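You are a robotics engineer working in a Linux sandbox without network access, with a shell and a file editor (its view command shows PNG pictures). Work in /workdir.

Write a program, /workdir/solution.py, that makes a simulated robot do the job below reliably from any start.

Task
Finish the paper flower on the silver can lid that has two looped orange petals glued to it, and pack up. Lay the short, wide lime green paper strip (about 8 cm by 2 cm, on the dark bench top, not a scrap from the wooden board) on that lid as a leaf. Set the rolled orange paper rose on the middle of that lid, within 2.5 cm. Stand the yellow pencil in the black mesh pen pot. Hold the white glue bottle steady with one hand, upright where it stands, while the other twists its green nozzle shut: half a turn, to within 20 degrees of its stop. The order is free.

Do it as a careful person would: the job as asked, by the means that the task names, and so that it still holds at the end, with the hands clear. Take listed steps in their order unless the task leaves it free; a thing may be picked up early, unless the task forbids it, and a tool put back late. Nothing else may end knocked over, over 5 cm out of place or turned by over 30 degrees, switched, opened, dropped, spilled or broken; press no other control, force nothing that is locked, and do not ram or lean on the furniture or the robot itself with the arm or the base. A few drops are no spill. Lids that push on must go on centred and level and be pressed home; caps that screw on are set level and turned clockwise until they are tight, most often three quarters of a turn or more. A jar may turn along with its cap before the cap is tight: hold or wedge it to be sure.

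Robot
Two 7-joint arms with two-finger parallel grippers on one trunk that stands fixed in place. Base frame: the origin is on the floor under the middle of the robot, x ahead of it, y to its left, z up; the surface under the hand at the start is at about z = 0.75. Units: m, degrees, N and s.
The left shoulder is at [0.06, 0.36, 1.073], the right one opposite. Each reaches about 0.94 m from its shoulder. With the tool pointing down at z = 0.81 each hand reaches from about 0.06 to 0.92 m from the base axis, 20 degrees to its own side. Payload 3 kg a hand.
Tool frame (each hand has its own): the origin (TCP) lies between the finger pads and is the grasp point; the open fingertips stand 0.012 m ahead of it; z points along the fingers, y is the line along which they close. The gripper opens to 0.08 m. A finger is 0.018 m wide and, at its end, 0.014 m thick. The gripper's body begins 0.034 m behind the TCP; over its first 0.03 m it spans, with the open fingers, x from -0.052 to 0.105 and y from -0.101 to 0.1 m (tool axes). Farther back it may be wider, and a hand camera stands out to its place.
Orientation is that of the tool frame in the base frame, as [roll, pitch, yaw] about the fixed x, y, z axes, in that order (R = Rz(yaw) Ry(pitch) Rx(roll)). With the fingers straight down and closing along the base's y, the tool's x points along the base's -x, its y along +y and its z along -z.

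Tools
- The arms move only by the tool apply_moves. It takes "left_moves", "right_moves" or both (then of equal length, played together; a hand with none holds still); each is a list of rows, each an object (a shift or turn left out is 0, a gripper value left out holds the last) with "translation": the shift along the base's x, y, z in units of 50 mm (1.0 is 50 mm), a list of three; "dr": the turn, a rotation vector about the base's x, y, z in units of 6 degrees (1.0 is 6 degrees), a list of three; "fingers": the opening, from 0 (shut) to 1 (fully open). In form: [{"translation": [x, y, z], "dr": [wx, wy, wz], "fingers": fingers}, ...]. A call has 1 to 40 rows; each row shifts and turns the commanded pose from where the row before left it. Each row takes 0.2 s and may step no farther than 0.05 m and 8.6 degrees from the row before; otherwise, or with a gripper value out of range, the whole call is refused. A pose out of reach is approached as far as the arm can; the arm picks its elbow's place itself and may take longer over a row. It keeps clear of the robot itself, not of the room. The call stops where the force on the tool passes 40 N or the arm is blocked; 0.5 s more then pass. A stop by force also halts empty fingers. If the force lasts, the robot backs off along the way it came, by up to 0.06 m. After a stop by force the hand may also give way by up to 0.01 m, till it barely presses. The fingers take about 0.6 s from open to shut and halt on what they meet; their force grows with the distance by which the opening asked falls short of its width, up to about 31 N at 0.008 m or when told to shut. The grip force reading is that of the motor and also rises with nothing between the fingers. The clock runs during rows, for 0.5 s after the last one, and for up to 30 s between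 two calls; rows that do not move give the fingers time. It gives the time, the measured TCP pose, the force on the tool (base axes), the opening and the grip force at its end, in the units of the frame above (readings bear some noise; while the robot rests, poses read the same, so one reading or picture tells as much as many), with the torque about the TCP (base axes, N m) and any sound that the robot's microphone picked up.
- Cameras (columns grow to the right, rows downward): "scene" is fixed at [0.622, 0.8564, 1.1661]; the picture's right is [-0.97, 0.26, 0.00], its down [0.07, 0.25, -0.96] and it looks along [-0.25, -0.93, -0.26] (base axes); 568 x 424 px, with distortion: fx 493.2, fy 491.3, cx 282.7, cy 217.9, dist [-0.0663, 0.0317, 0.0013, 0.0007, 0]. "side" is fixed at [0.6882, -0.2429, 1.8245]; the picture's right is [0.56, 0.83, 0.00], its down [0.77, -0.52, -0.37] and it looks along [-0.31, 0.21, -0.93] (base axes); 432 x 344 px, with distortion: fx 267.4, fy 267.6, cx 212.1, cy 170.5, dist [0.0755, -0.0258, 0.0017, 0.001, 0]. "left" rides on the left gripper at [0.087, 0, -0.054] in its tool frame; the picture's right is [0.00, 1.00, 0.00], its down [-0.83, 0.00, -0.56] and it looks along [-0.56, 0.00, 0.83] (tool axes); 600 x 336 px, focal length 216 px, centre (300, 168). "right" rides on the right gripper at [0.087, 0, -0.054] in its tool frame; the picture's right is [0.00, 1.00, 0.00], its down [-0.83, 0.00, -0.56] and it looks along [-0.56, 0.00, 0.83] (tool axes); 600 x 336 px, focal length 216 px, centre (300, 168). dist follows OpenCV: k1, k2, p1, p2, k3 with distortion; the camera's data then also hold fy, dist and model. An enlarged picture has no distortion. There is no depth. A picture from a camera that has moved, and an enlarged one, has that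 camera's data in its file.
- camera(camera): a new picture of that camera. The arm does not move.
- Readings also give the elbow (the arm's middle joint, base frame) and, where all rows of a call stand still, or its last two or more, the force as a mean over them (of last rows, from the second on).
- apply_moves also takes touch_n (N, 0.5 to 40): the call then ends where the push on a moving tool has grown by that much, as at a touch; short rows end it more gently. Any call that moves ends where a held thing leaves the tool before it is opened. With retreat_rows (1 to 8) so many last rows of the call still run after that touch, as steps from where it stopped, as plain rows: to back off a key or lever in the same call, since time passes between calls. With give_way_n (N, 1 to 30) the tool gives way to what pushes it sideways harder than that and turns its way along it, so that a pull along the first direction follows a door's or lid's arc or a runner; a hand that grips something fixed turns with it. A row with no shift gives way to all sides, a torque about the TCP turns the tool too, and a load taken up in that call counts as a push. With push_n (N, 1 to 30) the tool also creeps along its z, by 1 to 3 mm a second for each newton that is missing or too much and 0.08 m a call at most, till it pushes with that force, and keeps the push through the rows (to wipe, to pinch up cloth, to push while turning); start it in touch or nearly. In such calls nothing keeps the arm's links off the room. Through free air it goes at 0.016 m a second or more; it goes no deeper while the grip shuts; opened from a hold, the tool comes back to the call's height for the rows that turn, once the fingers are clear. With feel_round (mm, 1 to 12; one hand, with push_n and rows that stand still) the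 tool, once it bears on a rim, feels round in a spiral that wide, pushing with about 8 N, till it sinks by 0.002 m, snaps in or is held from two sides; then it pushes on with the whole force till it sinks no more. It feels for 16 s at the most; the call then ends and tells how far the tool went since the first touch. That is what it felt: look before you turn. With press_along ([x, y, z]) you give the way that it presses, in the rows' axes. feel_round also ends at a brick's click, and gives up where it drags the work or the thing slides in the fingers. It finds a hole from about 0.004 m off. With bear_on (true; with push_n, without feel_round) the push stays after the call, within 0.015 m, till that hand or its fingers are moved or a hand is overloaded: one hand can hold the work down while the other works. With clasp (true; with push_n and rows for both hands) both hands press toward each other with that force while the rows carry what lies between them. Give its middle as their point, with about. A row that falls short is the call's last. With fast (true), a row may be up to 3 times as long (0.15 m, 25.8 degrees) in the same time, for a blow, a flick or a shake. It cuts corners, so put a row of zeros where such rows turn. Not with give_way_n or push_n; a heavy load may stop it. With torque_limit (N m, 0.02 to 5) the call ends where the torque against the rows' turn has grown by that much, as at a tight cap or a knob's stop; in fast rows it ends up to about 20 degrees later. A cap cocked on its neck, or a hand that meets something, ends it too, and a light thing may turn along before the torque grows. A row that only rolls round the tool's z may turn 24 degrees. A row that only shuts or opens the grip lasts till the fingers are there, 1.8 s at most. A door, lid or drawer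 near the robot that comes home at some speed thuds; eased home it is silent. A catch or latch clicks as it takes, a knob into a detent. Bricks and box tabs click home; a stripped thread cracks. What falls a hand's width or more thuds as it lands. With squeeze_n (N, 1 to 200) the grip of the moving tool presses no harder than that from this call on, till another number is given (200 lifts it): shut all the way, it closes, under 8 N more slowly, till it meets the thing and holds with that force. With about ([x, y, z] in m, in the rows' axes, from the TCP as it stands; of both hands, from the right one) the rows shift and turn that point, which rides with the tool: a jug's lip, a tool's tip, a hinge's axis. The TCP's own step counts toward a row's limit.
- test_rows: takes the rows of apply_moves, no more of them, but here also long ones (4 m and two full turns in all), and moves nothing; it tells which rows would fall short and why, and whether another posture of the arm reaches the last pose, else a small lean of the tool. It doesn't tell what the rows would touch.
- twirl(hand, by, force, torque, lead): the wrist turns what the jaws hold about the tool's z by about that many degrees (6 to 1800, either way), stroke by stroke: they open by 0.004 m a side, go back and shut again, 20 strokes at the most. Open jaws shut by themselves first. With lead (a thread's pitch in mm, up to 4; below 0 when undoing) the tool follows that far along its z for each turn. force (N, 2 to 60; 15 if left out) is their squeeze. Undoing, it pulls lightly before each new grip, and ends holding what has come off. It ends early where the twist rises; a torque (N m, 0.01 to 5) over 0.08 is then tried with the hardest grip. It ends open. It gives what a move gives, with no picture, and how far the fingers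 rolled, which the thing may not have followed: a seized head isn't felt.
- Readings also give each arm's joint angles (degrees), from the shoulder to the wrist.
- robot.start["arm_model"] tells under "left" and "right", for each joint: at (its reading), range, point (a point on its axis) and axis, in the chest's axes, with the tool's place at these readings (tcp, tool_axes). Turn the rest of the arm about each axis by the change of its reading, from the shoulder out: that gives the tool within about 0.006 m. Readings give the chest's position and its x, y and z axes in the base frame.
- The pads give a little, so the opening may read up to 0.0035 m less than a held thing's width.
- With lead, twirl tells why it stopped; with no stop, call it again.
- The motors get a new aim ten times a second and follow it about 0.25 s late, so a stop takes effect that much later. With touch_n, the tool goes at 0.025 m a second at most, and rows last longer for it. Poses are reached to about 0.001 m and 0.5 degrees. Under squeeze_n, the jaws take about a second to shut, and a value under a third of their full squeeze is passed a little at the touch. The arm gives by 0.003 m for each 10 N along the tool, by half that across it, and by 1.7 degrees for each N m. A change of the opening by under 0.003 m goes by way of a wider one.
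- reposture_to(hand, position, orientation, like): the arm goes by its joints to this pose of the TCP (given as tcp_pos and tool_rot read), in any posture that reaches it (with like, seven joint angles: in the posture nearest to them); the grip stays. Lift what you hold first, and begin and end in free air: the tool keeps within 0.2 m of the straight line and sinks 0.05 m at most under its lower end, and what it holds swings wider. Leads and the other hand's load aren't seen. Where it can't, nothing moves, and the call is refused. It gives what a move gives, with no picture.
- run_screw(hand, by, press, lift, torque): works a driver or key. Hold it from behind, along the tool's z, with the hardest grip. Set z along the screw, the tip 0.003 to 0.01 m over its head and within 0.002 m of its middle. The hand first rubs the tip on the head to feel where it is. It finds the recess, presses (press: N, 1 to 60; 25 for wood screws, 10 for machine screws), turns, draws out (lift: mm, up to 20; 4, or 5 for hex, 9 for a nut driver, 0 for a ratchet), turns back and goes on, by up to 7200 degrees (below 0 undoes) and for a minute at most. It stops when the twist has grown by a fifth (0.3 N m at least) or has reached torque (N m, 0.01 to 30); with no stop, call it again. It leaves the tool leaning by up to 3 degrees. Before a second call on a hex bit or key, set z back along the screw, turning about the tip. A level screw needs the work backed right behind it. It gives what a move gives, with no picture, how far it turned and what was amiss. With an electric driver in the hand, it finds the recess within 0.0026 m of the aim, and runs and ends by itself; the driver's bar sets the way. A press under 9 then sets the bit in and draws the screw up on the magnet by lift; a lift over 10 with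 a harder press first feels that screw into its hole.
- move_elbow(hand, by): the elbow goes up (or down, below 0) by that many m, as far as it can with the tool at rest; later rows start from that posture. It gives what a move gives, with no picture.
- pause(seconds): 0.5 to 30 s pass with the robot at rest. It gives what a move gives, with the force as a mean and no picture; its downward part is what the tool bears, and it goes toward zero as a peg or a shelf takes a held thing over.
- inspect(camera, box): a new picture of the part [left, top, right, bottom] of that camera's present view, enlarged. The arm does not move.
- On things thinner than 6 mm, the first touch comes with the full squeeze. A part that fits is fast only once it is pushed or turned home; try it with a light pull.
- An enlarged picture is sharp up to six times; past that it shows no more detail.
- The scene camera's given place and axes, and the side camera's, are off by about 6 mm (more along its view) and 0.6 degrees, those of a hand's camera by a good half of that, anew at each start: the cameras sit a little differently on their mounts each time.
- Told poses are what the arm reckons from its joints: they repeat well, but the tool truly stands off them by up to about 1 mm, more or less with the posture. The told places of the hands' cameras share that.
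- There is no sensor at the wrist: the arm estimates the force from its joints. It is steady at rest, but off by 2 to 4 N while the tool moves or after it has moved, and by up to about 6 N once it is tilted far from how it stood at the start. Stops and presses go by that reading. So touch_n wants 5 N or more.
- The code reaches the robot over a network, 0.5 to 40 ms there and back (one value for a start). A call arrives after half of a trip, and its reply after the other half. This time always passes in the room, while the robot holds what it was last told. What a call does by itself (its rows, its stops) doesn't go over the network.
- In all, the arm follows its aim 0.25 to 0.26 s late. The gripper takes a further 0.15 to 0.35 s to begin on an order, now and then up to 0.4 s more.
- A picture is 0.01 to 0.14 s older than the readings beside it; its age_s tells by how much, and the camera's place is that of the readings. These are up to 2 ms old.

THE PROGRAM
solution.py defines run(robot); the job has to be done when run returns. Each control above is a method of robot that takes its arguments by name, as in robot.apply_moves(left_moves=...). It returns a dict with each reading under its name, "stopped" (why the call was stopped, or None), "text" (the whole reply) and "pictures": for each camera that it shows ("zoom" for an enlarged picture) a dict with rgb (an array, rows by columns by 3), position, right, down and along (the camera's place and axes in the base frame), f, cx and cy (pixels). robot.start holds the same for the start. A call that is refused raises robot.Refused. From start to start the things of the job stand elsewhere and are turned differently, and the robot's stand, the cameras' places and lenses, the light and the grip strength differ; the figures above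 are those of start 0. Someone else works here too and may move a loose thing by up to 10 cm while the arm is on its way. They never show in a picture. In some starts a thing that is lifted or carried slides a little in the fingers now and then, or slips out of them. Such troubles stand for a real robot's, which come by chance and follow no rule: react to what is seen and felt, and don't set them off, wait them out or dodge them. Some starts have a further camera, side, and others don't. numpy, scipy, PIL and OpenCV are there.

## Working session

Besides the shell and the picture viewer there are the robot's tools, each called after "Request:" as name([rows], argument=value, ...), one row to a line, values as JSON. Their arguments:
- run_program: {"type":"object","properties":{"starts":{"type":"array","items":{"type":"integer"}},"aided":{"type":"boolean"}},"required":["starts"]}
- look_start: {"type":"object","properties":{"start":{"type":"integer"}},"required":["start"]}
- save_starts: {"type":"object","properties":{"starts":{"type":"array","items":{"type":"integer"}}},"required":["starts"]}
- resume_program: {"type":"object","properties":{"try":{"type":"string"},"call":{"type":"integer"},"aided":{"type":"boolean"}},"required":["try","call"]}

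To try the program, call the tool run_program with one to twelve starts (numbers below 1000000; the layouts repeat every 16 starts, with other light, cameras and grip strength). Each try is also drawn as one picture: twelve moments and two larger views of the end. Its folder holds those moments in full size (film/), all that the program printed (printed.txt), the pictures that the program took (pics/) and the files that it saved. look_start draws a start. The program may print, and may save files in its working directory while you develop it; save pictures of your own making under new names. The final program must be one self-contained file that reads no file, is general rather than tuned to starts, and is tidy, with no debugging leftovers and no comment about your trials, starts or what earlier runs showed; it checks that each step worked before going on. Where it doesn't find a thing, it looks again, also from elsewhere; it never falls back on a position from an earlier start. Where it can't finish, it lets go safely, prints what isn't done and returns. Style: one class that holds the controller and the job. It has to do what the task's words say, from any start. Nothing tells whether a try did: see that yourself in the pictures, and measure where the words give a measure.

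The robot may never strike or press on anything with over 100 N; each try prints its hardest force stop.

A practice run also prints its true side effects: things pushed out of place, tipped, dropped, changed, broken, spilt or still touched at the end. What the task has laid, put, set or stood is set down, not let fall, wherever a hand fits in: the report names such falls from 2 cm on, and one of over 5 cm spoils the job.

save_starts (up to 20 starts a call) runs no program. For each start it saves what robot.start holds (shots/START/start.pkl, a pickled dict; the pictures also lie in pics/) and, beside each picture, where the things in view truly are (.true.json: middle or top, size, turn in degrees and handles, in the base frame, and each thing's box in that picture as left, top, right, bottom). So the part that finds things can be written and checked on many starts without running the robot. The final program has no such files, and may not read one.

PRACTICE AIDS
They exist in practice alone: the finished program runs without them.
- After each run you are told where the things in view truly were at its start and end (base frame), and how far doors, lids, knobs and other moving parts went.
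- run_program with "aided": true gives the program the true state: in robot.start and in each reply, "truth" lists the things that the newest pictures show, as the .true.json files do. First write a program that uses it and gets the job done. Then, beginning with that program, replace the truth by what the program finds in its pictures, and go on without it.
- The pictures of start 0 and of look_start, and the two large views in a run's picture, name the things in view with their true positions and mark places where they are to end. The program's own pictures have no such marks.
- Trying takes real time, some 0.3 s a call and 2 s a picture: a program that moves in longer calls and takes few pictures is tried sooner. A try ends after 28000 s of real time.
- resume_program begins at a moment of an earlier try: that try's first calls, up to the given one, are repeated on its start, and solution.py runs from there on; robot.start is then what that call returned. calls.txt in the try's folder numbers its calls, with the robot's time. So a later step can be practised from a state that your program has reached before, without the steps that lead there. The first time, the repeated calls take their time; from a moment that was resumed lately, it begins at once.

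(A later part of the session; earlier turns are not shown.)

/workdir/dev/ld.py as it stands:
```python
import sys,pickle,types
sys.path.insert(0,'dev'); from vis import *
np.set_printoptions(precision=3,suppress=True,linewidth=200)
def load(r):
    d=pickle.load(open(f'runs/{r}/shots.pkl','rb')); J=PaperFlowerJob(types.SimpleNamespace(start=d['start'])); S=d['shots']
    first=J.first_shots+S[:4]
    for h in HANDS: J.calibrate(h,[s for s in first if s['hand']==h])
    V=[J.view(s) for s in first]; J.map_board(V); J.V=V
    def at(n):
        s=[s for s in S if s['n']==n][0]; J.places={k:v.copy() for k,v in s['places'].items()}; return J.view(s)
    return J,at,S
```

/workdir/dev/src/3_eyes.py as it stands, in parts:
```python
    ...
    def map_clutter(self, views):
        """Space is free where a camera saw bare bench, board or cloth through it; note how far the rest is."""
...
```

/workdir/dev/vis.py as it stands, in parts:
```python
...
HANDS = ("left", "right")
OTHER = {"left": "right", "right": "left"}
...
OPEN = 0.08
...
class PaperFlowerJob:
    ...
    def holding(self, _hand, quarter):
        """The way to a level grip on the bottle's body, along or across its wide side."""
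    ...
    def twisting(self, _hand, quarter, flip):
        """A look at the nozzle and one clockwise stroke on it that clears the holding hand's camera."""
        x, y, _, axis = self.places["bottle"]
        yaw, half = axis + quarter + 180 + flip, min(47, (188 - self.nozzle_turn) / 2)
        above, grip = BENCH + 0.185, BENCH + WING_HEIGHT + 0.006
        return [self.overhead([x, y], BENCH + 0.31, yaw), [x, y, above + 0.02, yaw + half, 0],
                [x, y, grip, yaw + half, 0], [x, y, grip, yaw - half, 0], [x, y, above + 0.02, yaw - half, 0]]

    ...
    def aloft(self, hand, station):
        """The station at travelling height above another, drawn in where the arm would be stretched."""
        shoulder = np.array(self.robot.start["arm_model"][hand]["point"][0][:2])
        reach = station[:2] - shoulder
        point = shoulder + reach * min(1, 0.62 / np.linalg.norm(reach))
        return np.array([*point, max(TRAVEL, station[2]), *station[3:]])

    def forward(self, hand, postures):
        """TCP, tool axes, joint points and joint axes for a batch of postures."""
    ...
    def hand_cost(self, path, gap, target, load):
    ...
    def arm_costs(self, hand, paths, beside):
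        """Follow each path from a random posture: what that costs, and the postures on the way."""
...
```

View /tmp/a.png

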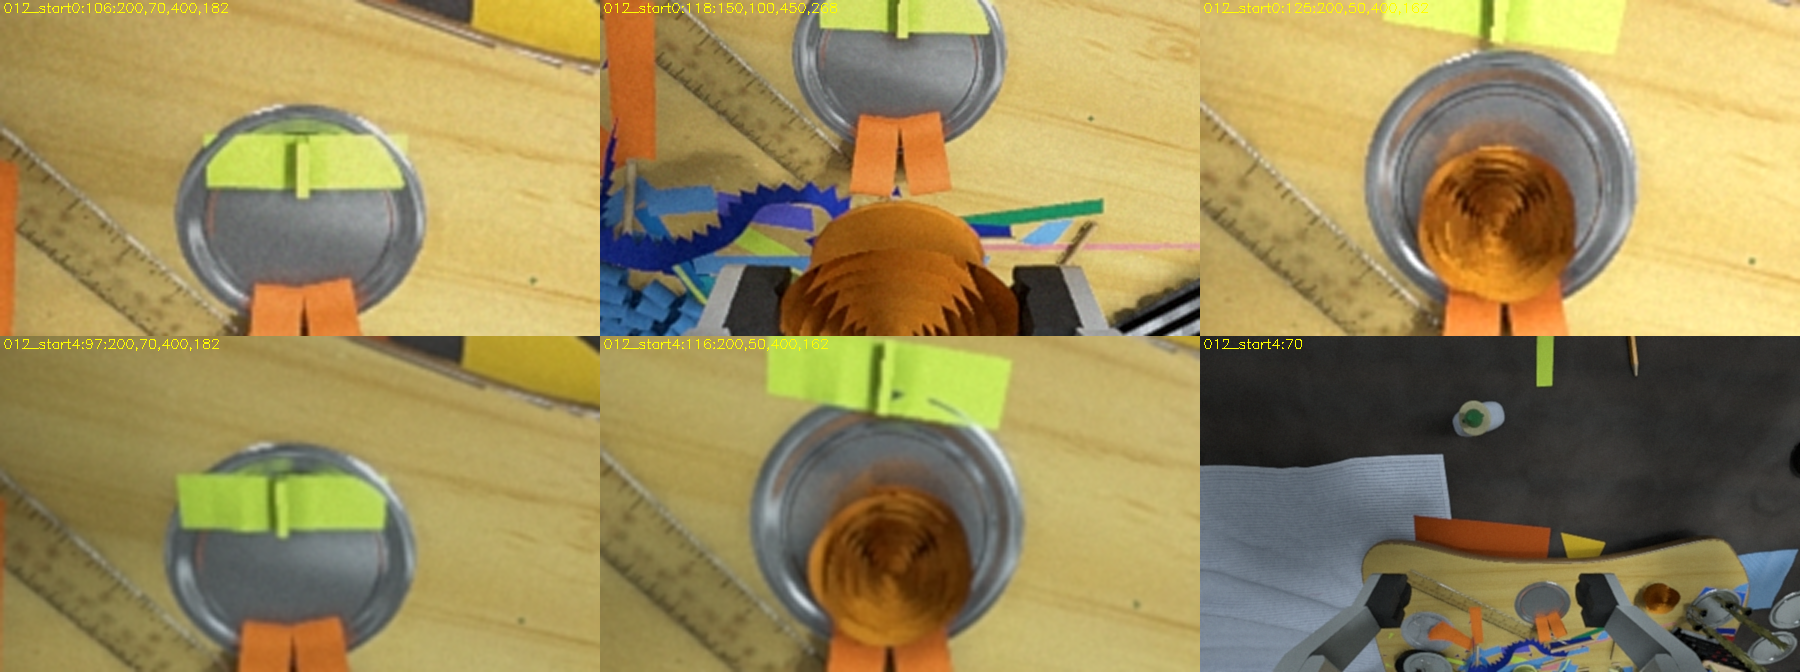

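```bash
cd /workdir && grep -h -A14 "== stand" runs/012*/log.txt | grep -E "lower" | awk 'NR%2==0' | cut -c1-90; cat > /tmp/t.py <<'E'
exec(open('dev/ld.py').read())
J,at,S=load('012_start3'); ns=[s['n'] for s in S]; print(ns[:10]); at(ns[6]); J.map_clutter(J.V); print(J.places)
def path(h,st):
    st=np.array(st,float); st=[J.aloft(h,st[0]),*st]; return np.concatenate([np.linspace(a,b,8) for a,b in zip(st,st[1:])])
for h in HANDS:
  for q in (0,-12,12,90,78,102,180,168,192,270,258,282):
    P=path(h,J.holding(h,q)); hc=J.hand_cost(P,OPEN,'bottle',())
    if not np.isfinite(hc): print(h,q,'hand inf'); continue
    c,Q=J.arm_costs(h,np.repeat([P],60,0),None); i=c.argmin(); o=f'{h} {q} az {J.places["bottle"][3]+q:.0f} hand {hc:.1f} arm {c[i]:.1f} {Q[i,-1].round()} wrist {J.forward(h,Q[i,-1:])[2][0,4]}'
    for fl in(0,180):
        P2=path(OTHER[h],J.twisting(0,q,fl))
        o+=f' | {J.hand_cost(P2,.034,"bottle",()):.1f} {J.arm_costs(OTHER[h],np.repeat([P2],60,0),None)[0].min():.1f} {J.arm_costs(OTHER[h],np.repeat([P2],60,0),Q[i,-1])[0].min():.1f}'
    print(o)
E
python /tmp/t.py
```

```text
[145 t225] lower True dz 3.5 gap 0.0053 [-1.7, -1.0, 1.0]
[142 t212] lower True dz -1.9 gap 0.0053 [-2.5, 2.8, -1.3]
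[123 t182] lower True dz 0.6 gap 0.0053 [0.8, 0.3, 1.0]
[157 t190] lower True dz 2.7 gap 0.0053 [3.1, 0.3, -1.8]
[134 t206] lower True dz -4.8 gap 0.0054 [-0.8, -1.7, -2.3]
[116 t185] lower True dz -1.5 gap 0.0055 [-1.8, 0.2, 0.3]
[5, 7, 12, 14, 19, 20, 29, 30, 39, 40]
{'lid': array([ 0.706, -0.12 ,  0.79 , 19.597]), 'rose': array([0.652, 0.074, 0.79 , 0.   ]), 'strip': array([  0.432,  -0.202,   0.75 , 178.191]), 'pencil': array([  0.459,  -0.062,   0.75 , 116.328]), 'pot': array([0.254, 0.07 , 0.75 , 0.   ]), 'bottle': array([  0.234,  -0.074,   0.75 , -73.196])}
left 0 hand inf
left -12 hand inf
left 12 hand inf
left 90 az 17 hand 1.0 arm 3.6 [ 75.  44.  18. 120. -77. 100. -14.] wrist [ 0.039 -0.11   0.913] | 0.0 inf inf | 0.0 3.6 4.3
left 78 az 5 hand 1.0 arm 3.6 [ 75.  41.  18. 128. -88.  96. -12.] wrist [ 0.036 -0.072  0.914] | 0.0 3.9 inf | 0.0 3.6 4.1
left 102 az 29 hand 1.0 arm 3.6 [ 74.  48.  19. 111. -69. 106. -15.] wrist [ 0.05  -0.149  0.913] | 0.0 inf inf | 0.0 3.6 4.4
left 180 az 107 hand 1.1 arm inf [-96. -72. 158.  63.   8. 133. -15.] wrist [ 0.269 -0.272  0.913] | 0.0 inf inf | 0.0 3.6 inf
left 168 az 95 hand 1.6 arm inf [ 62.  69.  18.  67. -23. 132.  -0.] wrist [ 0.25  -0.27   0.916] | 0.0 inf inf | 0.0 3.6 inf
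left 192 az 119 hand 1.6 arm inf [ 51.  71.  22.  65.  -6. 131.  16.] wrist [ 0.35  -0.235  0.913] | 0.0 5.1 inf | 0.0 3.6 inf
left 270 hand inf
left 258 hand inf
left 282 hand inf
right 0 hand inf
right -12 hand inf
right 12 hand inf
right 90 az 17 hand 1.0 arm inf [-156.  -54. -130.  164. -132.  128.   -9.] wrist [ 0.049 -0.144  0.915] | 0.0 1.6 inf | 0.0 2.0 inf
right 78 az 5 hand 1.0 arm 4.5 [ 73.  32.  19. 155. -95.  94.   5.] wrist [ 0.037 -0.083  0.916] | 0.0 1.6 inf | 0.0 1.9 2.7
right 102 az 29 hand 1.0 arm inf [ 95. -96. 161. 170. 105.  67. -95.] wrist [-0.021 -0.297  0.86 ] | 0.0 1.6 1.6 | 0.0 2.5 2.4
right 180 az 107 hand 1.1 arm inf [  4.  31.  15. 158.  92.  76.  -8.] wrist [ 0.303 -0.262  0.915] | 0.0 1.6 3.3 | 0.0 inf 2.4
right 168 az 95 hand 1.6 arm inf [-130.   96.    3.  163.  -97.   43. -206.] wrist [ 0.108 -0.327  0.806] | 0.0 1.6 1.6 | 0.0 inf inf
right 192 az 119 hand 1.6 arm 4.0 [ 13.  31.   9. 152.  82.  79.  -2.] wrist [ 0.331 -0.245  0.916] | 0.0 1.6 inf | 0.0 2.5 2.0
right 270 hand inf
right 258 hand inf
right 282 hand inf
```

```bash
cd /workdir && wc -l dev/src/*.py && cat dev/src/0_head.py dev/src/1_job.py
```

```text
   74 dev/src/0_head.py
  325 dev/src/1_job.py
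  310 dev/src/2_arms.py
  374 dev/src/3_eyes.py
    4 dev/src/4_tail.py
 1087 total
"""Finish the paper flower, stand the pencil in its pot and twist the glue bottle shut.

Units are metres and degrees, in the base frame.
A station is a tool pose [x, y, z, yaw, lean]. At yaw 0 and lean 0 the fingers point down and close
along y, with the camera on the robot's side; a negative lean raises the camera.
A place is where a thing stands: [x, y, height of what it stands on, direction].
"""
from contextlib import suppress
from itertools import product

import cv2
import numpy as np
from scipy import ndimage
from scipy.spatial.transform import Rotation

HANDS = ("left", "right")
OTHER = {"left": "right", "right": "left"}
SIDE = {"left": 1.0, "right": -1.0}

BENCH, BOARD = 0.75, 0.79
WORK_AREA = np.array([[0.12, -0.66], [0.98, 0.66]])
TRAVEL = 1.08
VOXEL = 0.01
ATTEMPTS = 8

# Sizes of the things; heights are taken from what they stand on.
STRIP_LENGTH, STRIP_WIDTH = 0.083, 0.019
LID_RADIUS, LID_HEIGHT = 0.0465, 0.002
ROSE_RADIUS, ROSE_HEIGHT = 0.027, 0.023
PENCIL_LENGTH, PENCIL_RADIUS = 0.17, 0.0033
POT_RADIUS, POT_HEIGHT = 0.04, 0.098
BOTTLE_WIDTH, BOTTLE_DEPTH, BOTTLE_HEIGHT = 0.054, 0.028, 0.15
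SHOULDER_HEIGHT, COLLAR_HEIGHT, WING_HEIGHT = 0.087, 0.119, 0.129

# The hand, in the tool frame.
FINGERTIP = 0.0125
OPEN = 0.08
ARM_RADIUS = 0.06
CAMERA = np.array([0.0866, 0.0, -0.0542])
# Edges of an open finger that show against its pad and the background: two ends, number of samples.
FINGER_EDGES = (
    ([0.009, 0.049, 0.0048], [0.009, 0.0491, -0.0052], 6),
    ([0.0075, 0.0466, -0.0078], [-0.007, 0.0479, -0.0064], 6),
    ([0.009, 0.0426, 0.0086], [0.009, 0.0484, 0.0085], 4),
    ([-0.009, 0.0492, -0.0054], [-0.009, 0.0444, -0.006], 4),
    ([0.009, 0.0533, 0.0088], [0.009, 0.0507, 0.0089], 2),
)
EASY_POSTURE = np.array([0.0, -10.0, 0.0, 115.0, 0.0, 80.0, -45.0])

# Stations of the left hand; the right hand's are their mirror images.
PARK = [0.3, 0.56, 1.2, 30.0, 0.0]
SURVEY = [[0.46, 0.22, 1.13, 0.0, -34.0], [0.66, 0.2, 1.08, -70.0, -10.0]]
SECOND_SURVEY = [[0.42, 0.05, 1.1, -35.0, -25.0], [0.58, 0.0, 1.1, -15.0, -5.0], [0.42, 0.38, 1.1, 0.0, -25.0]]


class PaperFlowerJob:
    """Eyes, arms and the job. A step that goes wrong raises RuntimeError and is begun anew."""

    def __init__(self, robot):
        self.robot = robot
        self.readings = dict(robot.start)
        self.random = np.random.default_rng(0)
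        self.first_shots = [self.shot(hand, robot.start["pictures"][hand]) for hand in HANDS]
        self.camera_shift = {}
        self.colour_gain = {}
        self.board = self.scraps = self.free_space = None
        self.places = {}
        self.parked = set()
        self.gripping = set()
        self.tried = []
        self.way_back = None
        self.strip_lifted = self.lid_in_use = self.pencil_lifted = False
        self.wings_when_open = None
        self.nozzle_turn = 0.0

    # ------------------------------------------------------------------ the job

    def run(self):
        steps = {
            "twist the glue nozzle shut": self.shut_glue,
            "lay the strip on the lid": self.lay_strip,
            "set the rose on the lid": self.set_rose,
            "stand the pencil in the pot": self.stand_pencil,
        }
        undone = [what for what, step in steps.items() if not self.attempt(what, step)]
        self.attempt("take the hands away", lambda: [self.park(hand) for hand in HANDS])
        print("Not done: " + "; ".join(undone) if undone else "All done.")

    def attempt(self, what, step):
        """Try a step until it has checked its own result, letting go safely after each setback."""
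        self.tried = []
        for _ in range(ATTEMPTS):
            try:
                self.survey()
                step()
                return True
            except (RuntimeError, self.robot.Refused) as setback:
                print(f"Could not yet {what}: {setback}")
                self.let_go()
        return False

    def shut_glue(self):
        self.locate("bottle")
        self.read_nozzle(self.look_down_on("bottle"))
        if self.nozzle_turn > 168:
            return
        holder, quarter, flip = self.plan_glue()
        twister = OTHER[holder]
        for station in self.holding(holder, quarter)[:2]:
            self.move(holder, station, gap=OPEN)
        self.begin([(twister, quarter, flip)], self.twisting, 0.034, "bottle", beside=self.joints(holder))
        self.move(twister, self.twisting(twister, quarter, flip)[0], gap=0.034)
        self.read_nozzle(self.confirm("bottle", twister))
        _, before, hold = self.holding(holder, quarter)
        self.move(holder, before, hold, step=0.012)
        width = BOTTLE_DEPTH if quarter % 180 == 0 else BOTTLE_WIDTH
        if abs(self.grip(holder, 12) - width) > 0.007:
            raise RuntimeError("the hand does not have the bottle")
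        self.read_nozzle(self.confirm("bottle", twister), held=True)
        for _ in range(4):
            self.stroke(twister, quarter, flip)
            self.read_nozzle(self.confirm("bottle", twister), held=True)
            if self.nozzle_turn > 173:
                break
        self.withdraw(holder, rise=False)
        self.read_nozzle(self.confirm("bottle", twister))
        self.withdraw(twister)
        self.park(twister)
        self.withdraw(holder)
        if self.nozzle_turn < 168:
            raise RuntimeError("the nozzle is short of its stop")

    def holding(self, _hand, quarter):
        """The way to a level grip on the bottle's body, along or across its wide side."""
        x, y, _, axis = self.places["bottle"]
        ahead = self.heading(axis + quarter)
        grip = [x, y] - (0.003 if quarter % 180 == 0 else 0.0) * ahead
        pose = [axis + quarter + 180, -84]
        return [[*(grip - 0.06 * ahead), BENCH + 0.2, *pose], [*(grip - 0.06 * ahead), BENCH + 0.062, *pose],
                [*grip, BENCH + 0.057, *pose]]

    def twisting(self, _hand, quarter, flip):
        """A look at the nozzle and one clockwise stroke on it that clears the holding hand's camera."""
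        x, y, _, axis = self.places["bottle"]
        yaw, half = axis + quarter + 180 + flip, min(47, (188 - self.nozzle_turn) / 2)
        above, grip = BENCH + 0.185, BENCH + WING_HEIGHT + 0.006
        return [self.overhead([x, y], BENCH + 0.31, yaw), [x, y, above + 0.02, yaw + half, 0],
                [x, y, grip, yaw + half, 0], [x, y, grip, yaw - half, 0], [x, y, above + 0.02, yaw - half, 0]]

    def plan_glue(self):
        """Choose the holding hand and its side together with the twisting hand's stroke, and bring it in."""
        plans = []
        holds = list(product(HANDS, (0, 90, 180, 270)))
        for cost, (holder, quarter), postures in self.rank(holds, self.holding, OPEN, "bottle", each=1):
            twists = [(OTHER[holder], quarter, flip) for flip in (0, 180)]
            for more, (_, _, flip), _ in self.rank(twists, self.twisting, 0.034, "bottle", beside=postures[-1], each=1):
                plans.append((cost + more + flip / 90, holder, quarter, flip))
        if not plans:
            raise RuntimeError("there is no room for both hands at the bottle")
        _, holder, quarter, flip = min(plans)
        self.begin([(holder, quarter)], self.holding, OPEN, "bottle")
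        return holder, quarter, flip

    def stroke(self, hand, quarter, flip):
        look, above, first, last, away = self.twisting(hand, quarter, flip)
        self.move(hand, above, gap=0.034)
        self.move(hand, first, step=0.015)
        if not 0.011 < self.grip(hand, 10) < 0.023:
            raise RuntimeError("the fingers do not have the nozzle")
        self.move(hand, last, turn=5)
        self.release(hand, 0.034)
        self.move(hand, away, look)

    def read_nozzle(self, view, held=False):
        """Note the bottle's exact place and how far its nozzle has turned; a held bottle keeps its axis."""
        middle, axis, wings = self.measure_bottle(view)
        bottle = self.places["bottle"]
        bottle[:2] = middle
        if not held:
            bottle[3] = self.nearest(axis, bottle[3], 180)
        if self.wings_when_open is None:
            self.wings_when_open = bottle[3] - wings
        self.nozzle_turn = self.nearest(bottle[3] - wings - self.wings_when_open, self.nozzle_turn + 50, 180)

    def lay_strip(self):
        self.locate("lid", "strip")
        if self.distance("strip", "lid") < 0.038:
            return
        if self.room_to_pinch(self.places["strip"]) < 0.008:
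            self.drag_strip_free()

        def route(_hand, across, height):
            (x, y, level, axis), lid = self.places["strip"], self.places["lid"]
            spot = lid[:2] - 0.027 * self.heading(lid[3])
            yaw, end_yaw = axis + across, self.nearest(lid[3], axis + across)
            return [[x, y, level + 0.18, yaw, 0], [x, y, level + 0.055, yaw, 0], [x, y, level + FINGERTIP, yaw, 0],
                    [x, y, height, yaw, 0], [*lid[:2], max(height, 0.91), end_yaw, 0],
                    [*spot, BOARD + 0.06, end_yaw, 0], [*spot, BOARD + LID_HEIGHT + FINGERTIP, end_yaw, 0]]

        gap = 0.016 if self.strip_lifted else 0.02
        option = self.approach("strip", product(HANDS, (90, -90), (0.87, 0.94)), route, gap)
        hand, stations = option[0], route(*option)
        self.touch_down(hand, stations[2])
        self.apply(hand, [{}, {}], push_n=4)
        if self.grip(hand, 200) < 0.0006:
            self.apply(hand, [{"translation": [0, 0, 0.1]}])
            raise RuntimeError("the pinch missed the strip")
        self.strip_lifted = True
        self.carry("strip", hand, stations[2:5], 0.0005)
        self.aim_at("lid", hand)
        self.move(hand, *route(*option)[4:6], step=0.02)
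        self.touch_down(hand, route(*option)[6])
        self.apply(hand, [{"translation": [0, 0, 0.03]}])
        self.lid_in_use = True
        self.put_down("strip", hand, 0.014)
        self.check_on_lid("strip", hand, 0.038)

    def room_to_pinch(self, strip):
        x, y, level, axis = strip
        pinches = np.array([[x, y, level + FINGERTIP, axis + across, 0] for across in (90, -90)])
        return self.room(self.placed(self.hand_points(), pinches)).min(-1).max()

    def drag_strip_free(self):
        """Slide the strip away by one end, under the shut fingertips, where a neighbour leaves no room."""
        def route(_hand, end, swing, yaw, lean):
            x, y, level, axis = self.places["strip"]
            press = [x, y] + 0.03 * self.heading(axis + end)
            goal = press + 0.11 * self.heading(axis + end + swing)
            z = level + self.tip_depth(lean)
            return [[*press, z + 0.17, yaw, lean], [*press, z + 0.05, yaw, lean], [*press, z, yaw, lean],
                    [*goal, z, yaw, lean], [*goal, z + 0.17, yaw, lean]]

        strip = self.places["strip"]
        pulls = [(end, swing) for end, swing in product((0, 180), (0, -40, 40))
                 if self.room_to_pinch(strip + [*(0.11 * self.heading(strip[3] + end + swing)), 0, 0]) > 0.015]
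        options = [(hand, *pull, yaw, lean)
                   for hand, pull, yaw, lean in product(HANDS, pulls, range(0, 360, 30), (0, 25))]
        option = self.begin(options, route, 0.0, "strip")
        hand, stations = option[0], route(*option)
        self.move(hand, *stations[:2], gap=0.0)
        self.touch_down(hand, stations[2])
        goal = [*stations[3][:2], *self.station(hand)[2:]]
        self.apply(hand, self.rows(hand, [goal], 0.006, 5), push_n=4, press_along=[0, 0, -1])
        self.move(hand, stations[4])
        self.withdraw(hand)
        self.look_down_on("strip", 0.15)
        if self.room_to_pinch(self.places["strip"]) < 0.008:
            raise RuntimeError("the strip is still hemmed in")

    def set_rose(self):
        self.locate("lid", "rose")
        if self.distance("rose", "lid") < 0.018:
            return

        def route(_hand, yaw, height):
            (x, y, level, _), lid = self.places["rose"], self.places["lid"]
            spot, end_yaw = lid[:2] + 0.008 * self.heading(lid[3]), self.nearest(lid[3], yaw)
            return [[x, y, level + 0.17, yaw, 0], [x, y, level + 0.07, yaw, 0], [x, y, level + 0.016, yaw, 0],
                    [x, y, height, yaw, 0], [*spot, max(height, 0.91), end_yaw, 0],
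                    [*spot, BOARD + 0.06, end_yaw, 0], [*spot, BOARD + LID_HEIGHT + 0.0165, end_yaw, 0]]

        option = self.approach("rose", product(HANDS, range(-180, 180, 20), (0.87, 0.94)), route, OPEN)
        hand, stations = option[0], route(*option)
        self.move(hand, stations[2], step=0.012)
        if not 0.035 < self.grip(hand, 5) < 0.062:
            raise RuntimeError("the fingers do not have the rose")
        self.carry("rose", hand, stations[2:5], 0.03)
        self.aim_at("lid", hand)
        self.move(hand, *route(*option)[4:6], step=0.02)
        self.lower(hand, route(*option)[6])
        self.lid_in_use = True
        self.put_down("rose", hand, self.gap(hand) + 0.016)
        self.check_on_lid("rose", hand, 0.018)

    def check_on_lid(self, name, hand, within):
        x, y, _, yaw, _ = self.station(hand)
        self.move(hand, [x, y, BOARD + 0.16, yaw, 0])
        view = self.confirm("lid", hand)
        if not self.update(name, [view], self.places["lid"][:2]) or self.distance(name, "lid") > within:
            raise RuntimeError(f"the {name} is not in its place on the lid")

    def stand_pencil(self):
        self.locate("pot")
        if self.pencil_lifted and self.pencil_in_pot():
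            return
        self.locate("pencil")
        lean, end_lean, reach = 12, -56, PENCIL_LENGTH / 2 + 0.055
        height = self.tip_depth(lean)
        foot = self.orientation([0, 0, 0, 0, lean]).T @ [reach, 0, PENCIL_RADIUS - height]

        def route(_hand, flip, turn):
            (x, y, _, axis), pot = self.places["pencil"], self.places["pot"]
            yaw, end_yaw = axis + flip, axis + flip + turn
            grip = [x, y] - (reach - PENCIL_LENGTH / 2) * self.heading(yaw)
            end = [*(pot[:2] + 0.014 * self.heading(end_yaw)), BENCH + 0.004]
            end = end - self.orientation([0, 0, 0, end_yaw, end_lean]) @ foot
            aside = end[:2] + 0.15 * self.heading(end_yaw)
            return [[*grip, BENCH + 0.19, yaw, lean], [*grip, BENCH + 0.07, yaw, lean],
                    [*grip, BENCH + height, yaw, lean], [*grip, BENCH + 0.2, yaw, lean],
                    [*aside, end[2] + 0.17, end_yaw, end_lean], [*end[:2], end[2] + 0.13, end_yaw, end_lean],
                    [*end, end_yaw, end_lean]]

        options = product(HANDS, (0, 180), range(-150, 151, 30))
        option = self.approach("pencil", options, route, 0.03, load=np.linspace(0, 1, 8)[:, None] * foot)
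        hand, stations = option[0], route(*option)
        self.touch_down(hand, stations[2])
        self.apply(hand, [{"translation": [0, 0, 0.012]}])
        if not 0.002 < self.grip(hand, 25) < 0.01:
            raise RuntimeError("the fingers do not have the pencil")
        self.pencil_lifted = True
        self.carry("pencil", hand, stations[2:5], 0.002)
        self.aim_at("pot", hand)
        self.move(hand, route(*option)[5], step=0.025)
        self.lower(hand, route(*option)[6], 0.008)
        self.put_down("pencil", hand, 0.03)
        if not self.pencil_in_pot():
            raise RuntimeError("the pencil does not stand in the pot")

    def pencil_in_pot(self):
        """Seen from two sides, the pencil has to be inside the pot and to stick out of it."""
        views = [self.look_down_on("pot")]
        hand = views[0]["hand"]
        here = self.station(hand)
        for bearing in (here[3] + 60, here[3] - 60):
            self.move(hand, here + [*(0.07 * self.heading(bearing + 180)), 0, 0, 0])
            views.append(self.look(hand))
        middle = self.places["pot"][:2]
        grid = self.grid(middle - 0.07, middle + 0.07, 0.001)
        radius = np.linalg.norm(grid - middle, axis=-1)

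        def crosses(z, within):
            yellow = [cv2.dilate(self.level_map(view, "yellow", grid, z), self.disc(2)) for view in views]
            return np.min(yellow, axis=0)[radius < within].max() > 0.5

        return crosses(BENCH + POT_HEIGHT - 0.01, POT_RADIUS) and crosses(BENCH + POT_HEIGHT + 0.01, 0.06)

    # ------------------------------------------------------------------ picking and placing

    def look_down_on(self, name, slack=0.15):
        """Bring a camera right above a thing and correct its place."""
        def route(_hand, yaw):
            return [self.overhead(self.places[name][:2], BENCH + 0.32, yaw)]

        for _ in range(2):
            before = self.places[name][:2]
            hand, yaw = self.begin(product(HANDS, range(0, 360, 30)), route, OPEN)
            self.move(hand, *route(hand, yaw), gap=OPEN)
            view = self.confirm(name, hand, slack)
            if np.linalg.norm(self.places[name][:2] - before) < 0.015:
                break
        return view

    def approach(self, name, options, route, gap, load=()):
        """Choose a way to carry a thing and go to just above it, looking again while coming near."""
        option = self.begin(options, route, gap, name, load)
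        for leg in (0, 1):
            self.move(option[0], route(*option)[leg], gap=gap)
            self.confirm(name, option[0])
        return option

    def carry(self, name, hand, stations, least_gap):
        """Take a gripped thing from the first station along the others."""
        self.way_back = name, hand, stations[1], self.station(hand), least_gap
        self.move(hand, stations[1], step=0.015)
        self.move(hand, *stations[2:], step=0.025)
        if self.gap(hand) < least_gap:
            raise RuntimeError(f"the {name} slipped out of the fingers")

    def aim_at(self, name, hand):
        """Correct the place of the goal of a carried thing, from higher up if it does not show."""
        for _ in range(2):
            if self.update(name, [self.look(hand)], self.places[name][:2]):
                return
            self.move(hand, self.station(hand) + [0, 0, 0.1, 0, 0], step=0.02)
        del self.places[name]
        raise RuntimeError(f"the {name} is not where it was")

    def put_down(self, name, hand, gap):
        self.release(hand, gap)
        self.way_back = None
        self.places.pop(name, None)
        self.back_off(hand)

    def let_go(self):
        """Put back what is being carried, and take both hands up empty."""
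        if self.way_back:
            name, hand, above, origin, least_gap = self.way_back
            self.way_back = None
            self.places.pop(name, None)
            if self.gap(hand) >= least_gap:
                with suppress(RuntimeError, self.robot.Refused):
                    self.move(hand, self.station(hand) + [0, 0, 0.1, 0, 0], above)
                    self.lower(hand, origin)
        for hand in sorted(HANDS, key=lambda each: -self.position(each)[2]):
            with suppress(RuntimeError, self.robot.Refused):
                self.withdraw(hand)

    def distance(self, first, second):
        return np.linalg.norm(self.places[first][:2] - self.places[second][:2])
```

```bash
cd /workdir && cat dev/src/2_arms.py
```

```text
    # ------------------------------------------------------------------ moving

    def position(self, hand):
        return np.array(self.readings[hand + "_tcp_pos"])

    def rotation(self, hand):
        return Rotation.from_euler("xyz", self.readings[hand + "_tool_rot"], degrees=True).as_matrix()

    def gap(self, hand):
        return self.readings[hand + "_finger_gap"]

    def joints(self, hand):
        return np.array(self.readings[hand + "_joint angles"])

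    def station(self, hand):
        tool = self.rotation(hand)
        yaw = np.degrees(np.arctan2(-tool[0, 1], tool[1, 1]))
        lean = np.degrees(np.arctan2(tool[:2, 2] @ self.heading(yaw), -tool[2, 2]))
        return np.array([*self.position(hand), yaw, lean])

    def rows(self, hand, stations, step, turn):
        """The rows that lead from where the hand is through the stations."""
        rows, last, tool = [], self.station(hand), self.rotation(hand)
        for station in stations:
            station = np.array([*station[:3], self.nearest(station[3], last[3]), station[4]])
            change = station - last
            count = int(max(np.linalg.norm(change[:3]) / step, np.linalg.norm(change[3:]) / turn)) + 1
            for following in self.orientation(np.linspace(last, station, count + 1)[1:]):
                spin = Rotation.from_matrix(following @ tool.T).as_rotvec(degrees=True)
                rows.append({"translation": (change[:3] / count / 0.05).tolist(), "dr": (spin / 6).tolist()})
                tool = following
            last = station
        return rows

    def apply(self, hand, rows, **options):
        """Play rows. True if an awaited touch ended them; any other stop is a setback."""
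        self.parked.discard(hand)
        for first in range(0, len(rows), 40):
            reply = self.robot.apply_moves(**{hand + "_moves": rows[first:first + 40]}, **options)
            self.readings.update(reply)
            if reply["stopped"] and "touch_n" in options and "as was asked" in reply["stopped"]:
                return True
            if reply["stopped"]:
                raise RuntimeError(reply["stopped"])
        return False

    def move(self, hand, *stations, gap=None, step=0.035, turn=7):
        rows = self.rows(hand, stations, step, turn)
        if gap is not None:
            rows[0]["fingers"] = gap / OPEN
            rows += [{}] * (4 - len(rows))
        self.apply(hand, rows)
        if np.linalg.norm(self.position(hand) - stations[-1][:3]) > 0.006:
            raise RuntimeError(f"the {hand} hand fell short")

    def lower(self, hand, station, beyond=0.0):
        """Go down to a station, the last stretch gently; a touch near it ends the way. True at a touch."""
        self.move(hand, np.add(station, [0, 0, 0.01, 0, 0]), step=0.012)
        goal = np.subtract(station, [0, 0, beyond, 0, 0])
        for _ in range(3):
            if not self.apply(hand, self.rows(hand, [goal], 0.002, 5), touch_n=5.5):
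                return False
            if self.position(hand)[2] < station[2] + 0.003:
                break
        return True

    def touch_down(self, hand, station):
        if not self.lower(hand, station, 0.006) or self.position(hand)[2] > station[2] + 0.004:
            raise RuntimeError("the fingertips did not meet the surface where it should be")

    def grip(self, hand, force):
        self.gripping.add(hand)
        self.apply(hand, [{"fingers": 0.0}] * 2, squeeze_n=force)
        return self.gap(hand)

    def release(self, hand, gap):
        self.apply(hand, [{"fingers": min(gap / OPEN, 1.0)}])
        self.gripping.discard(hand)

    def back_off(self, hand):
        """Draw the fingers straight back from what was between them."""
        self.move(hand, self.station(hand) - [*(0.06 * self.rotation(hand)[:, 2]), 0, 0], step=0.015)

    def withdraw(self, hand, rise=True):
        """Open the hand, draw it back and take it up to where it can travel."""
        if hand in self.gripping:
            self.release(hand, self.gap(hand) + 0.016)
            self.back_off(hand)
        here = self.station(hand)
        if rise and here[2] < TRAVEL - 0.01:
            self.move(hand, [*here[:2], max(here[2], 0.95), *here[3:]], self.aloft(hand, here))

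    def reposture(self, hand, station, posture):
        self.withdraw(hand)
        self.parked.discard(hand)
        angles = Rotation.from_matrix(self.orientation(station)).as_euler("xyz", degrees=True)
        reply = self.robot.reposture_to(hand=hand, position=[float(value) for value in station[:3]],
                                        orientation=angles.tolist(), like=posture.tolist())
        self.readings.update(reply)
        if reply["stopped"]:
            raise RuntimeError(reply["stopped"])

    def park(self, hand):
        if hand not in self.parked:
            station = np.array([self.mirrored(PARK, hand)])
            self.reposture(hand, station[0], self.solve(hand, station, EASY_POSTURE[None], 40)[0][0])
            self.parked.add(hand)

    def begin(self, options, route, gap, target=None, load=(), beside=None):
        """Take the best of the options whose route the arm can follow, and go up to its beginning."""
        for _, option, postures in self.rank(options, route, gap, target, load, beside)[:8]:
            hand, stations = option[0], route(*option)
            if beside is None:
                self.park(OTHER[hand])
            try:
                self.reposture(hand, self.aloft(hand, stations[0]), postures[0])
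            except self.robot.Refused:
                with suppress(self.robot.Refused):
                    self.park(hand)
                continue
            trial = self.robot.test_rows(**{hand + "_moves": self.rows(hand, stations, 0.1, 25)})
            self.tried.append((target, option))
            if f"{hand} hand would fall short" not in trial:
                return option
        raise RuntimeError("no hand has a clear way there")

    # ------------------------------------------------------------------ planning

    @staticmethod
    def heading(angle):
        return np.stack([np.cos(np.radians(angle)), np.sin(np.radians(angle))], -1)

    @staticmethod
    def nearest(angle, reference, period=360):
        return reference + (angle - reference + period / 2) % period - period / 2

    @staticmethod
    def mirrored(station, hand):
        return np.multiply(station, [1, SIDE[hand], 1, SIDE[hand], 1])

    @staticmethod
    def orientation(stations):
        stations = np.asarray(stations, float)
        turns = Rotation.from_euler("ZY", stations[..., 3:].reshape(-1, 2) * [1, -1], degrees=True)
        return (turns.as_matrix() * [-1, 1, -1]).reshape(stations.shape[:-1] + (3, 3))

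    @staticmethod
    def tip_depth(lean):
        """How far the fingertips reach below the TCP."""
        return FINGERTIP * np.cos(np.radians(lean)) + 0.009 * abs(np.sin(np.radians(lean)))

    def overhead(self, point, height, yaw):
        """The station that has the camera at a height right above a point."""
        pose = [yaw, -14]
        return [*([*point, height] - self.orientation([0, 0, 0, *pose]) @ CAMERA), *pose]

    def aloft(self, hand, station):
        """The station at travelling height above another, drawn in where the arm would be stretched."""
        shoulder = np.array(self.robot.start["arm_model"][hand]["point"][0][:2])
        reach = station[:2] - shoulder
        point = shoulder + reach * min(1, 0.62 / np.linalg.norm(reach))
        return np.array([*point, max(TRAVEL, station[2]), *station[3:]])

    def forward(self, hand, postures):
        """TCP, tool axes, joint points and joint axes for a batch of postures."""
        model, chest = self.robot.start["arm_model"][hand], self.robot.start
        turn = np.tile(np.transpose(chest["chest axes"]), (len(postures), 1, 1))
        shift = np.tile(chest["chest position"], (len(postures), 1))
        points, axes = [], []
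        for point, axis, angles in zip(model["point"], model["axis"], np.radians(postures - model["at"]).T):
            points.append(turn @ point + shift)
            axes.append(turn @ axis)
            turn = turn @ Rotation.from_rotvec(np.outer(angles, axis)).as_matrix()
            shift = points[-1] - turn @ point
        tool = turn @ np.transpose(model["tool_axes"])
        return turn @ model["tcp"] + shift, tool, np.stack(points, 1), np.stack(axes, 1)

    def solve(self, hand, stations, postures, rounds):
        """Move each posture to its station by damped least squares; also gives what is left to go."""
        low, high = np.transpose(self.robot.start["arm_model"][hand]["range"]) + [[3], [-3]]
        tools = self.orientation(stations)
        for _ in range(rounds):
            tcp, tool, points, axes = self.forward(hand, postures)
            spin = Rotation.from_matrix(tools @ tool.transpose(0, 2, 1)).as_rotvec()
            error = np.concatenate([stations[:, :3] - tcp, 0.3 * spin], 1)
            effect = np.concatenate([np.cross(axes, tcp[:, None] - points), 0.3 * axes], 2)
            damped = effect.transpose(0, 2, 1) @ effect + 0.001 * np.eye(6)
            change = np.degrees(effect @ np.linalg.solve(damped, error[..., None]))[..., 0]
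            change /= np.maximum(1, np.abs(change).max(1, keepdims=True) / 20)
            postures = np.clip(postures + change, low, high)
        return postures, np.linalg.norm(error, axis=1)

    def arm_points(self, hand, postures):
        """The middles of balls that cover the forearm and the wrist."""
        points = self.forward(hand, postures)[2]
        along = np.linspace(0, 1, 6)[:, None]
        return np.concatenate([points[:, 3:4] * (1 - along) + points[:, 4:5] * along, points[:, 6:]], 1)

    @staticmethod
    def hand_points():
        """Points on the gripper's body, its box, its camera and the wrist, in the tool frame."""
        span = np.linspace(-0.102, 0.102, 13)
        body = [*product((-0.019, 0, 0.019), span, (-0.037,)), *product((-0.019, 0.019), span, (-0.07, -0.1))]
        box = list(product((-0.035, -0.052), (-0.016, 0, 0.016), (-0.048, -0.083)))
        camera = [(x, y, z) for y in (-0.02, 0, 0.02)
                  for x, z in ((0.098, -0.052), (0.11, -0.071), (0.075, -0.067), (0.048, -0.08))]
        wrist = [(0.045 * np.cos(angle), 0.045 * np.sin(angle), z)
                 for angle in np.radians(range(0, 360, 30)) for z in (-0.11, -0.16, -0.21)]
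        return np.array(body + box + camera + wrist)

    @staticmethod
    def finger_points(gap):
        return np.array([(x, side * (gap / 2 + y), z) for x in (-0.009, 0.009) for side in (1, -1)
                         for y, z in ((0, FINGERTIP), (0.014, FINGERTIP), (0.026, -0.025))])

    def placed(self, points, stations):
        """Points of the tool frame in the base frame, for each station."""
        return stations[..., None, :3] + points @ np.swapaxes(self.orientation(stations), -1, -2)

    def solids(self):
        """Upright cylinders around the known things: name, middle, radius and top."""
        shapes = {
            "bottle": [(-0.013, 0.015, 0.1), (0.013, 0.015, 0.1), (0, BOTTLE_DEPTH / 2, BOTTLE_HEIGHT)],
            "pot": [(0, POT_RADIUS + 0.001, POT_HEIGHT)],
            "rose": [(0, ROSE_RADIUS, ROSE_HEIGHT)],
            "lid": [(0.045, 0.02, 0.026)],
            "pencil": [(along, 0.005, 2 * PENCIL_RADIUS) for along in np.linspace(-0.08, 0.08, 11)],
        }
        for name, (x, y, level, direction) in self.places.items():
            for along, radius, height in shapes.get(name, ()):
                yield name, [x, y] + along * self.heading(direction), radius, level + height

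    def room(self, points, ignore=()):
        """How far each point is from the bench and the known things."""
        room = np.full(points.shape[:-1], 1.0) if "bench" in ignore else points[..., 2] - BENCH
        for name, middle, radius, top in self.solids():
            if name not in ignore:
                aside = np.hypot(points[..., 0] - middle[0], points[..., 1] - middle[1]) - radius
                room = np.minimum(room, np.hypot(np.maximum(aside, 0), np.maximum(points[..., 2] - top, 0)))
        return room

    def clutter_room(self, points):
        """How far each point is from whatever else may stand about."""
        if self.free_space is None:
            return points[..., 2] - BENCH
        top = BENCH + VOXEL * self.free_space.shape[2]
        return self.lookup(self.free_space, points) + np.maximum(points[..., 2] - top, 0)

    @staticmethod
    def shortfall(value, ample):
        return np.maximum(1 - value / ample, 0) ** 2

    def hand_cost(self, path, gap, target, load):
        body = self.placed(self.hand_points(), path)
        ends = self.placed(np.array([*self.finger_points(gap), *load]), path)
        goal = ("pot",) if len(load) else ()
        room = min(self.room(body).min() + 0.002, self.room(ends, ("bench", target, *goal)).min() + 0.002)
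        if room < 0.005:
            return np.inf
        ends[..., 2] = np.maximum(ends[..., 2], BOARD + 0.05)
        clutter = self.shortfall(self.clutter_room(np.concatenate([body, ends], 1)), 0.03).sum(1)
        return 4 * self.shortfall(room, 0.025) + 0.2 * clutter.max() + 0.2 * clutter.mean()

    def arm_costs(self, hand, paths, beside):
        """Follow each path from a random posture: what that costs, and the postures on the way."""
        low, high = np.transpose(self.robot.start["arm_model"][hand]["range"])
        low[3] = 30
        postures = EASY_POSTURE + self.random.normal(size=(len(paths), 7)) * [35, 25, 35, 20, 70, 40, 80]
        postures, _ = self.solve(hand, paths[:, 0], np.clip(postures, low, high), 40)
        way, costs = [], np.zeros(len(paths))
        for stations in paths.transpose(1, 0, 2):
            postures, error = self.solve(hand, stations, postures, 4)
            balls = self.arm_points(hand, postures)
            room = self.room(balls).min(1) - ARM_RADIUS
            if beside is not None:
                other = self.arm_points(OTHER[hand], beside[None])[0]
                apart = np.linalg.norm(balls[:, :, None] - other, axis=-1).min((1, 2))
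                room = np.minimum(room, apart - 2 * ARM_RADIUS)
            cost = (4 * self.shortfall(np.minimum(postures - low, high - postures).min(1), 35)
                    + 4 * self.shortfall(room, 0.06)
                    + 4 * self.shortfall(self.clutter_room(balls).min(1), ARM_RADIUS + 0.04)
                    + np.mean(((postures - EASY_POSTURE)[:, :6] / 70) ** 2, axis=1))
            costs = np.maximum(costs, np.where((error < 0.003) & (room > 0), cost, np.inf))
            way.append(postures)
        return costs, np.stack(way, 1)

    def rank(self, options, route, gap, target=None, load=(), beside=None, each=2):
        """The options that can be carried out, cheapest first: cost, option and the postures on its way."""
        options, ranked = list(options), []
        for hand in HANDS:
            ways = []
            for option in options:
                if option[0] == hand:
                    stations = np.array(route(*option), float)
                    stations = [self.aloft(hand, stations[0]), *stations]
                    path = np.concatenate([np.linspace(a, b, 8) for a, b in zip(stations, stations[1:])])
                    cost = (self.hand_cost(path, gap, target, load) + self.tried.count((target, option))
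                            + 0.5 * np.linalg.norm(np.diff(path[8:], axis=0) / [1, 1, 1, 300, 300], axis=1).sum())
                    if np.isfinite(cost):
                        ways.append((cost, option, path))
            ways = sorted(ways, key=lambda way: way[0])[:30]
            if ways:
                seeds = max(8, 60 // len(ways))
                costs, postures = self.arm_costs(hand, np.repeat([way[2] for way in ways], seeds, 0), beside)
                for index, (cost, option, _) in enumerate(ways):
                    for seed in index * seeds + np.argsort(costs[index * seeds:(index + 1) * seeds])[:each]:
                        if np.isfinite(costs[seed]):
                            ranked.append((cost + costs[seed], option, postures[seed]))
        return sorted(ranked, key=lambda entry: entry[0])
```

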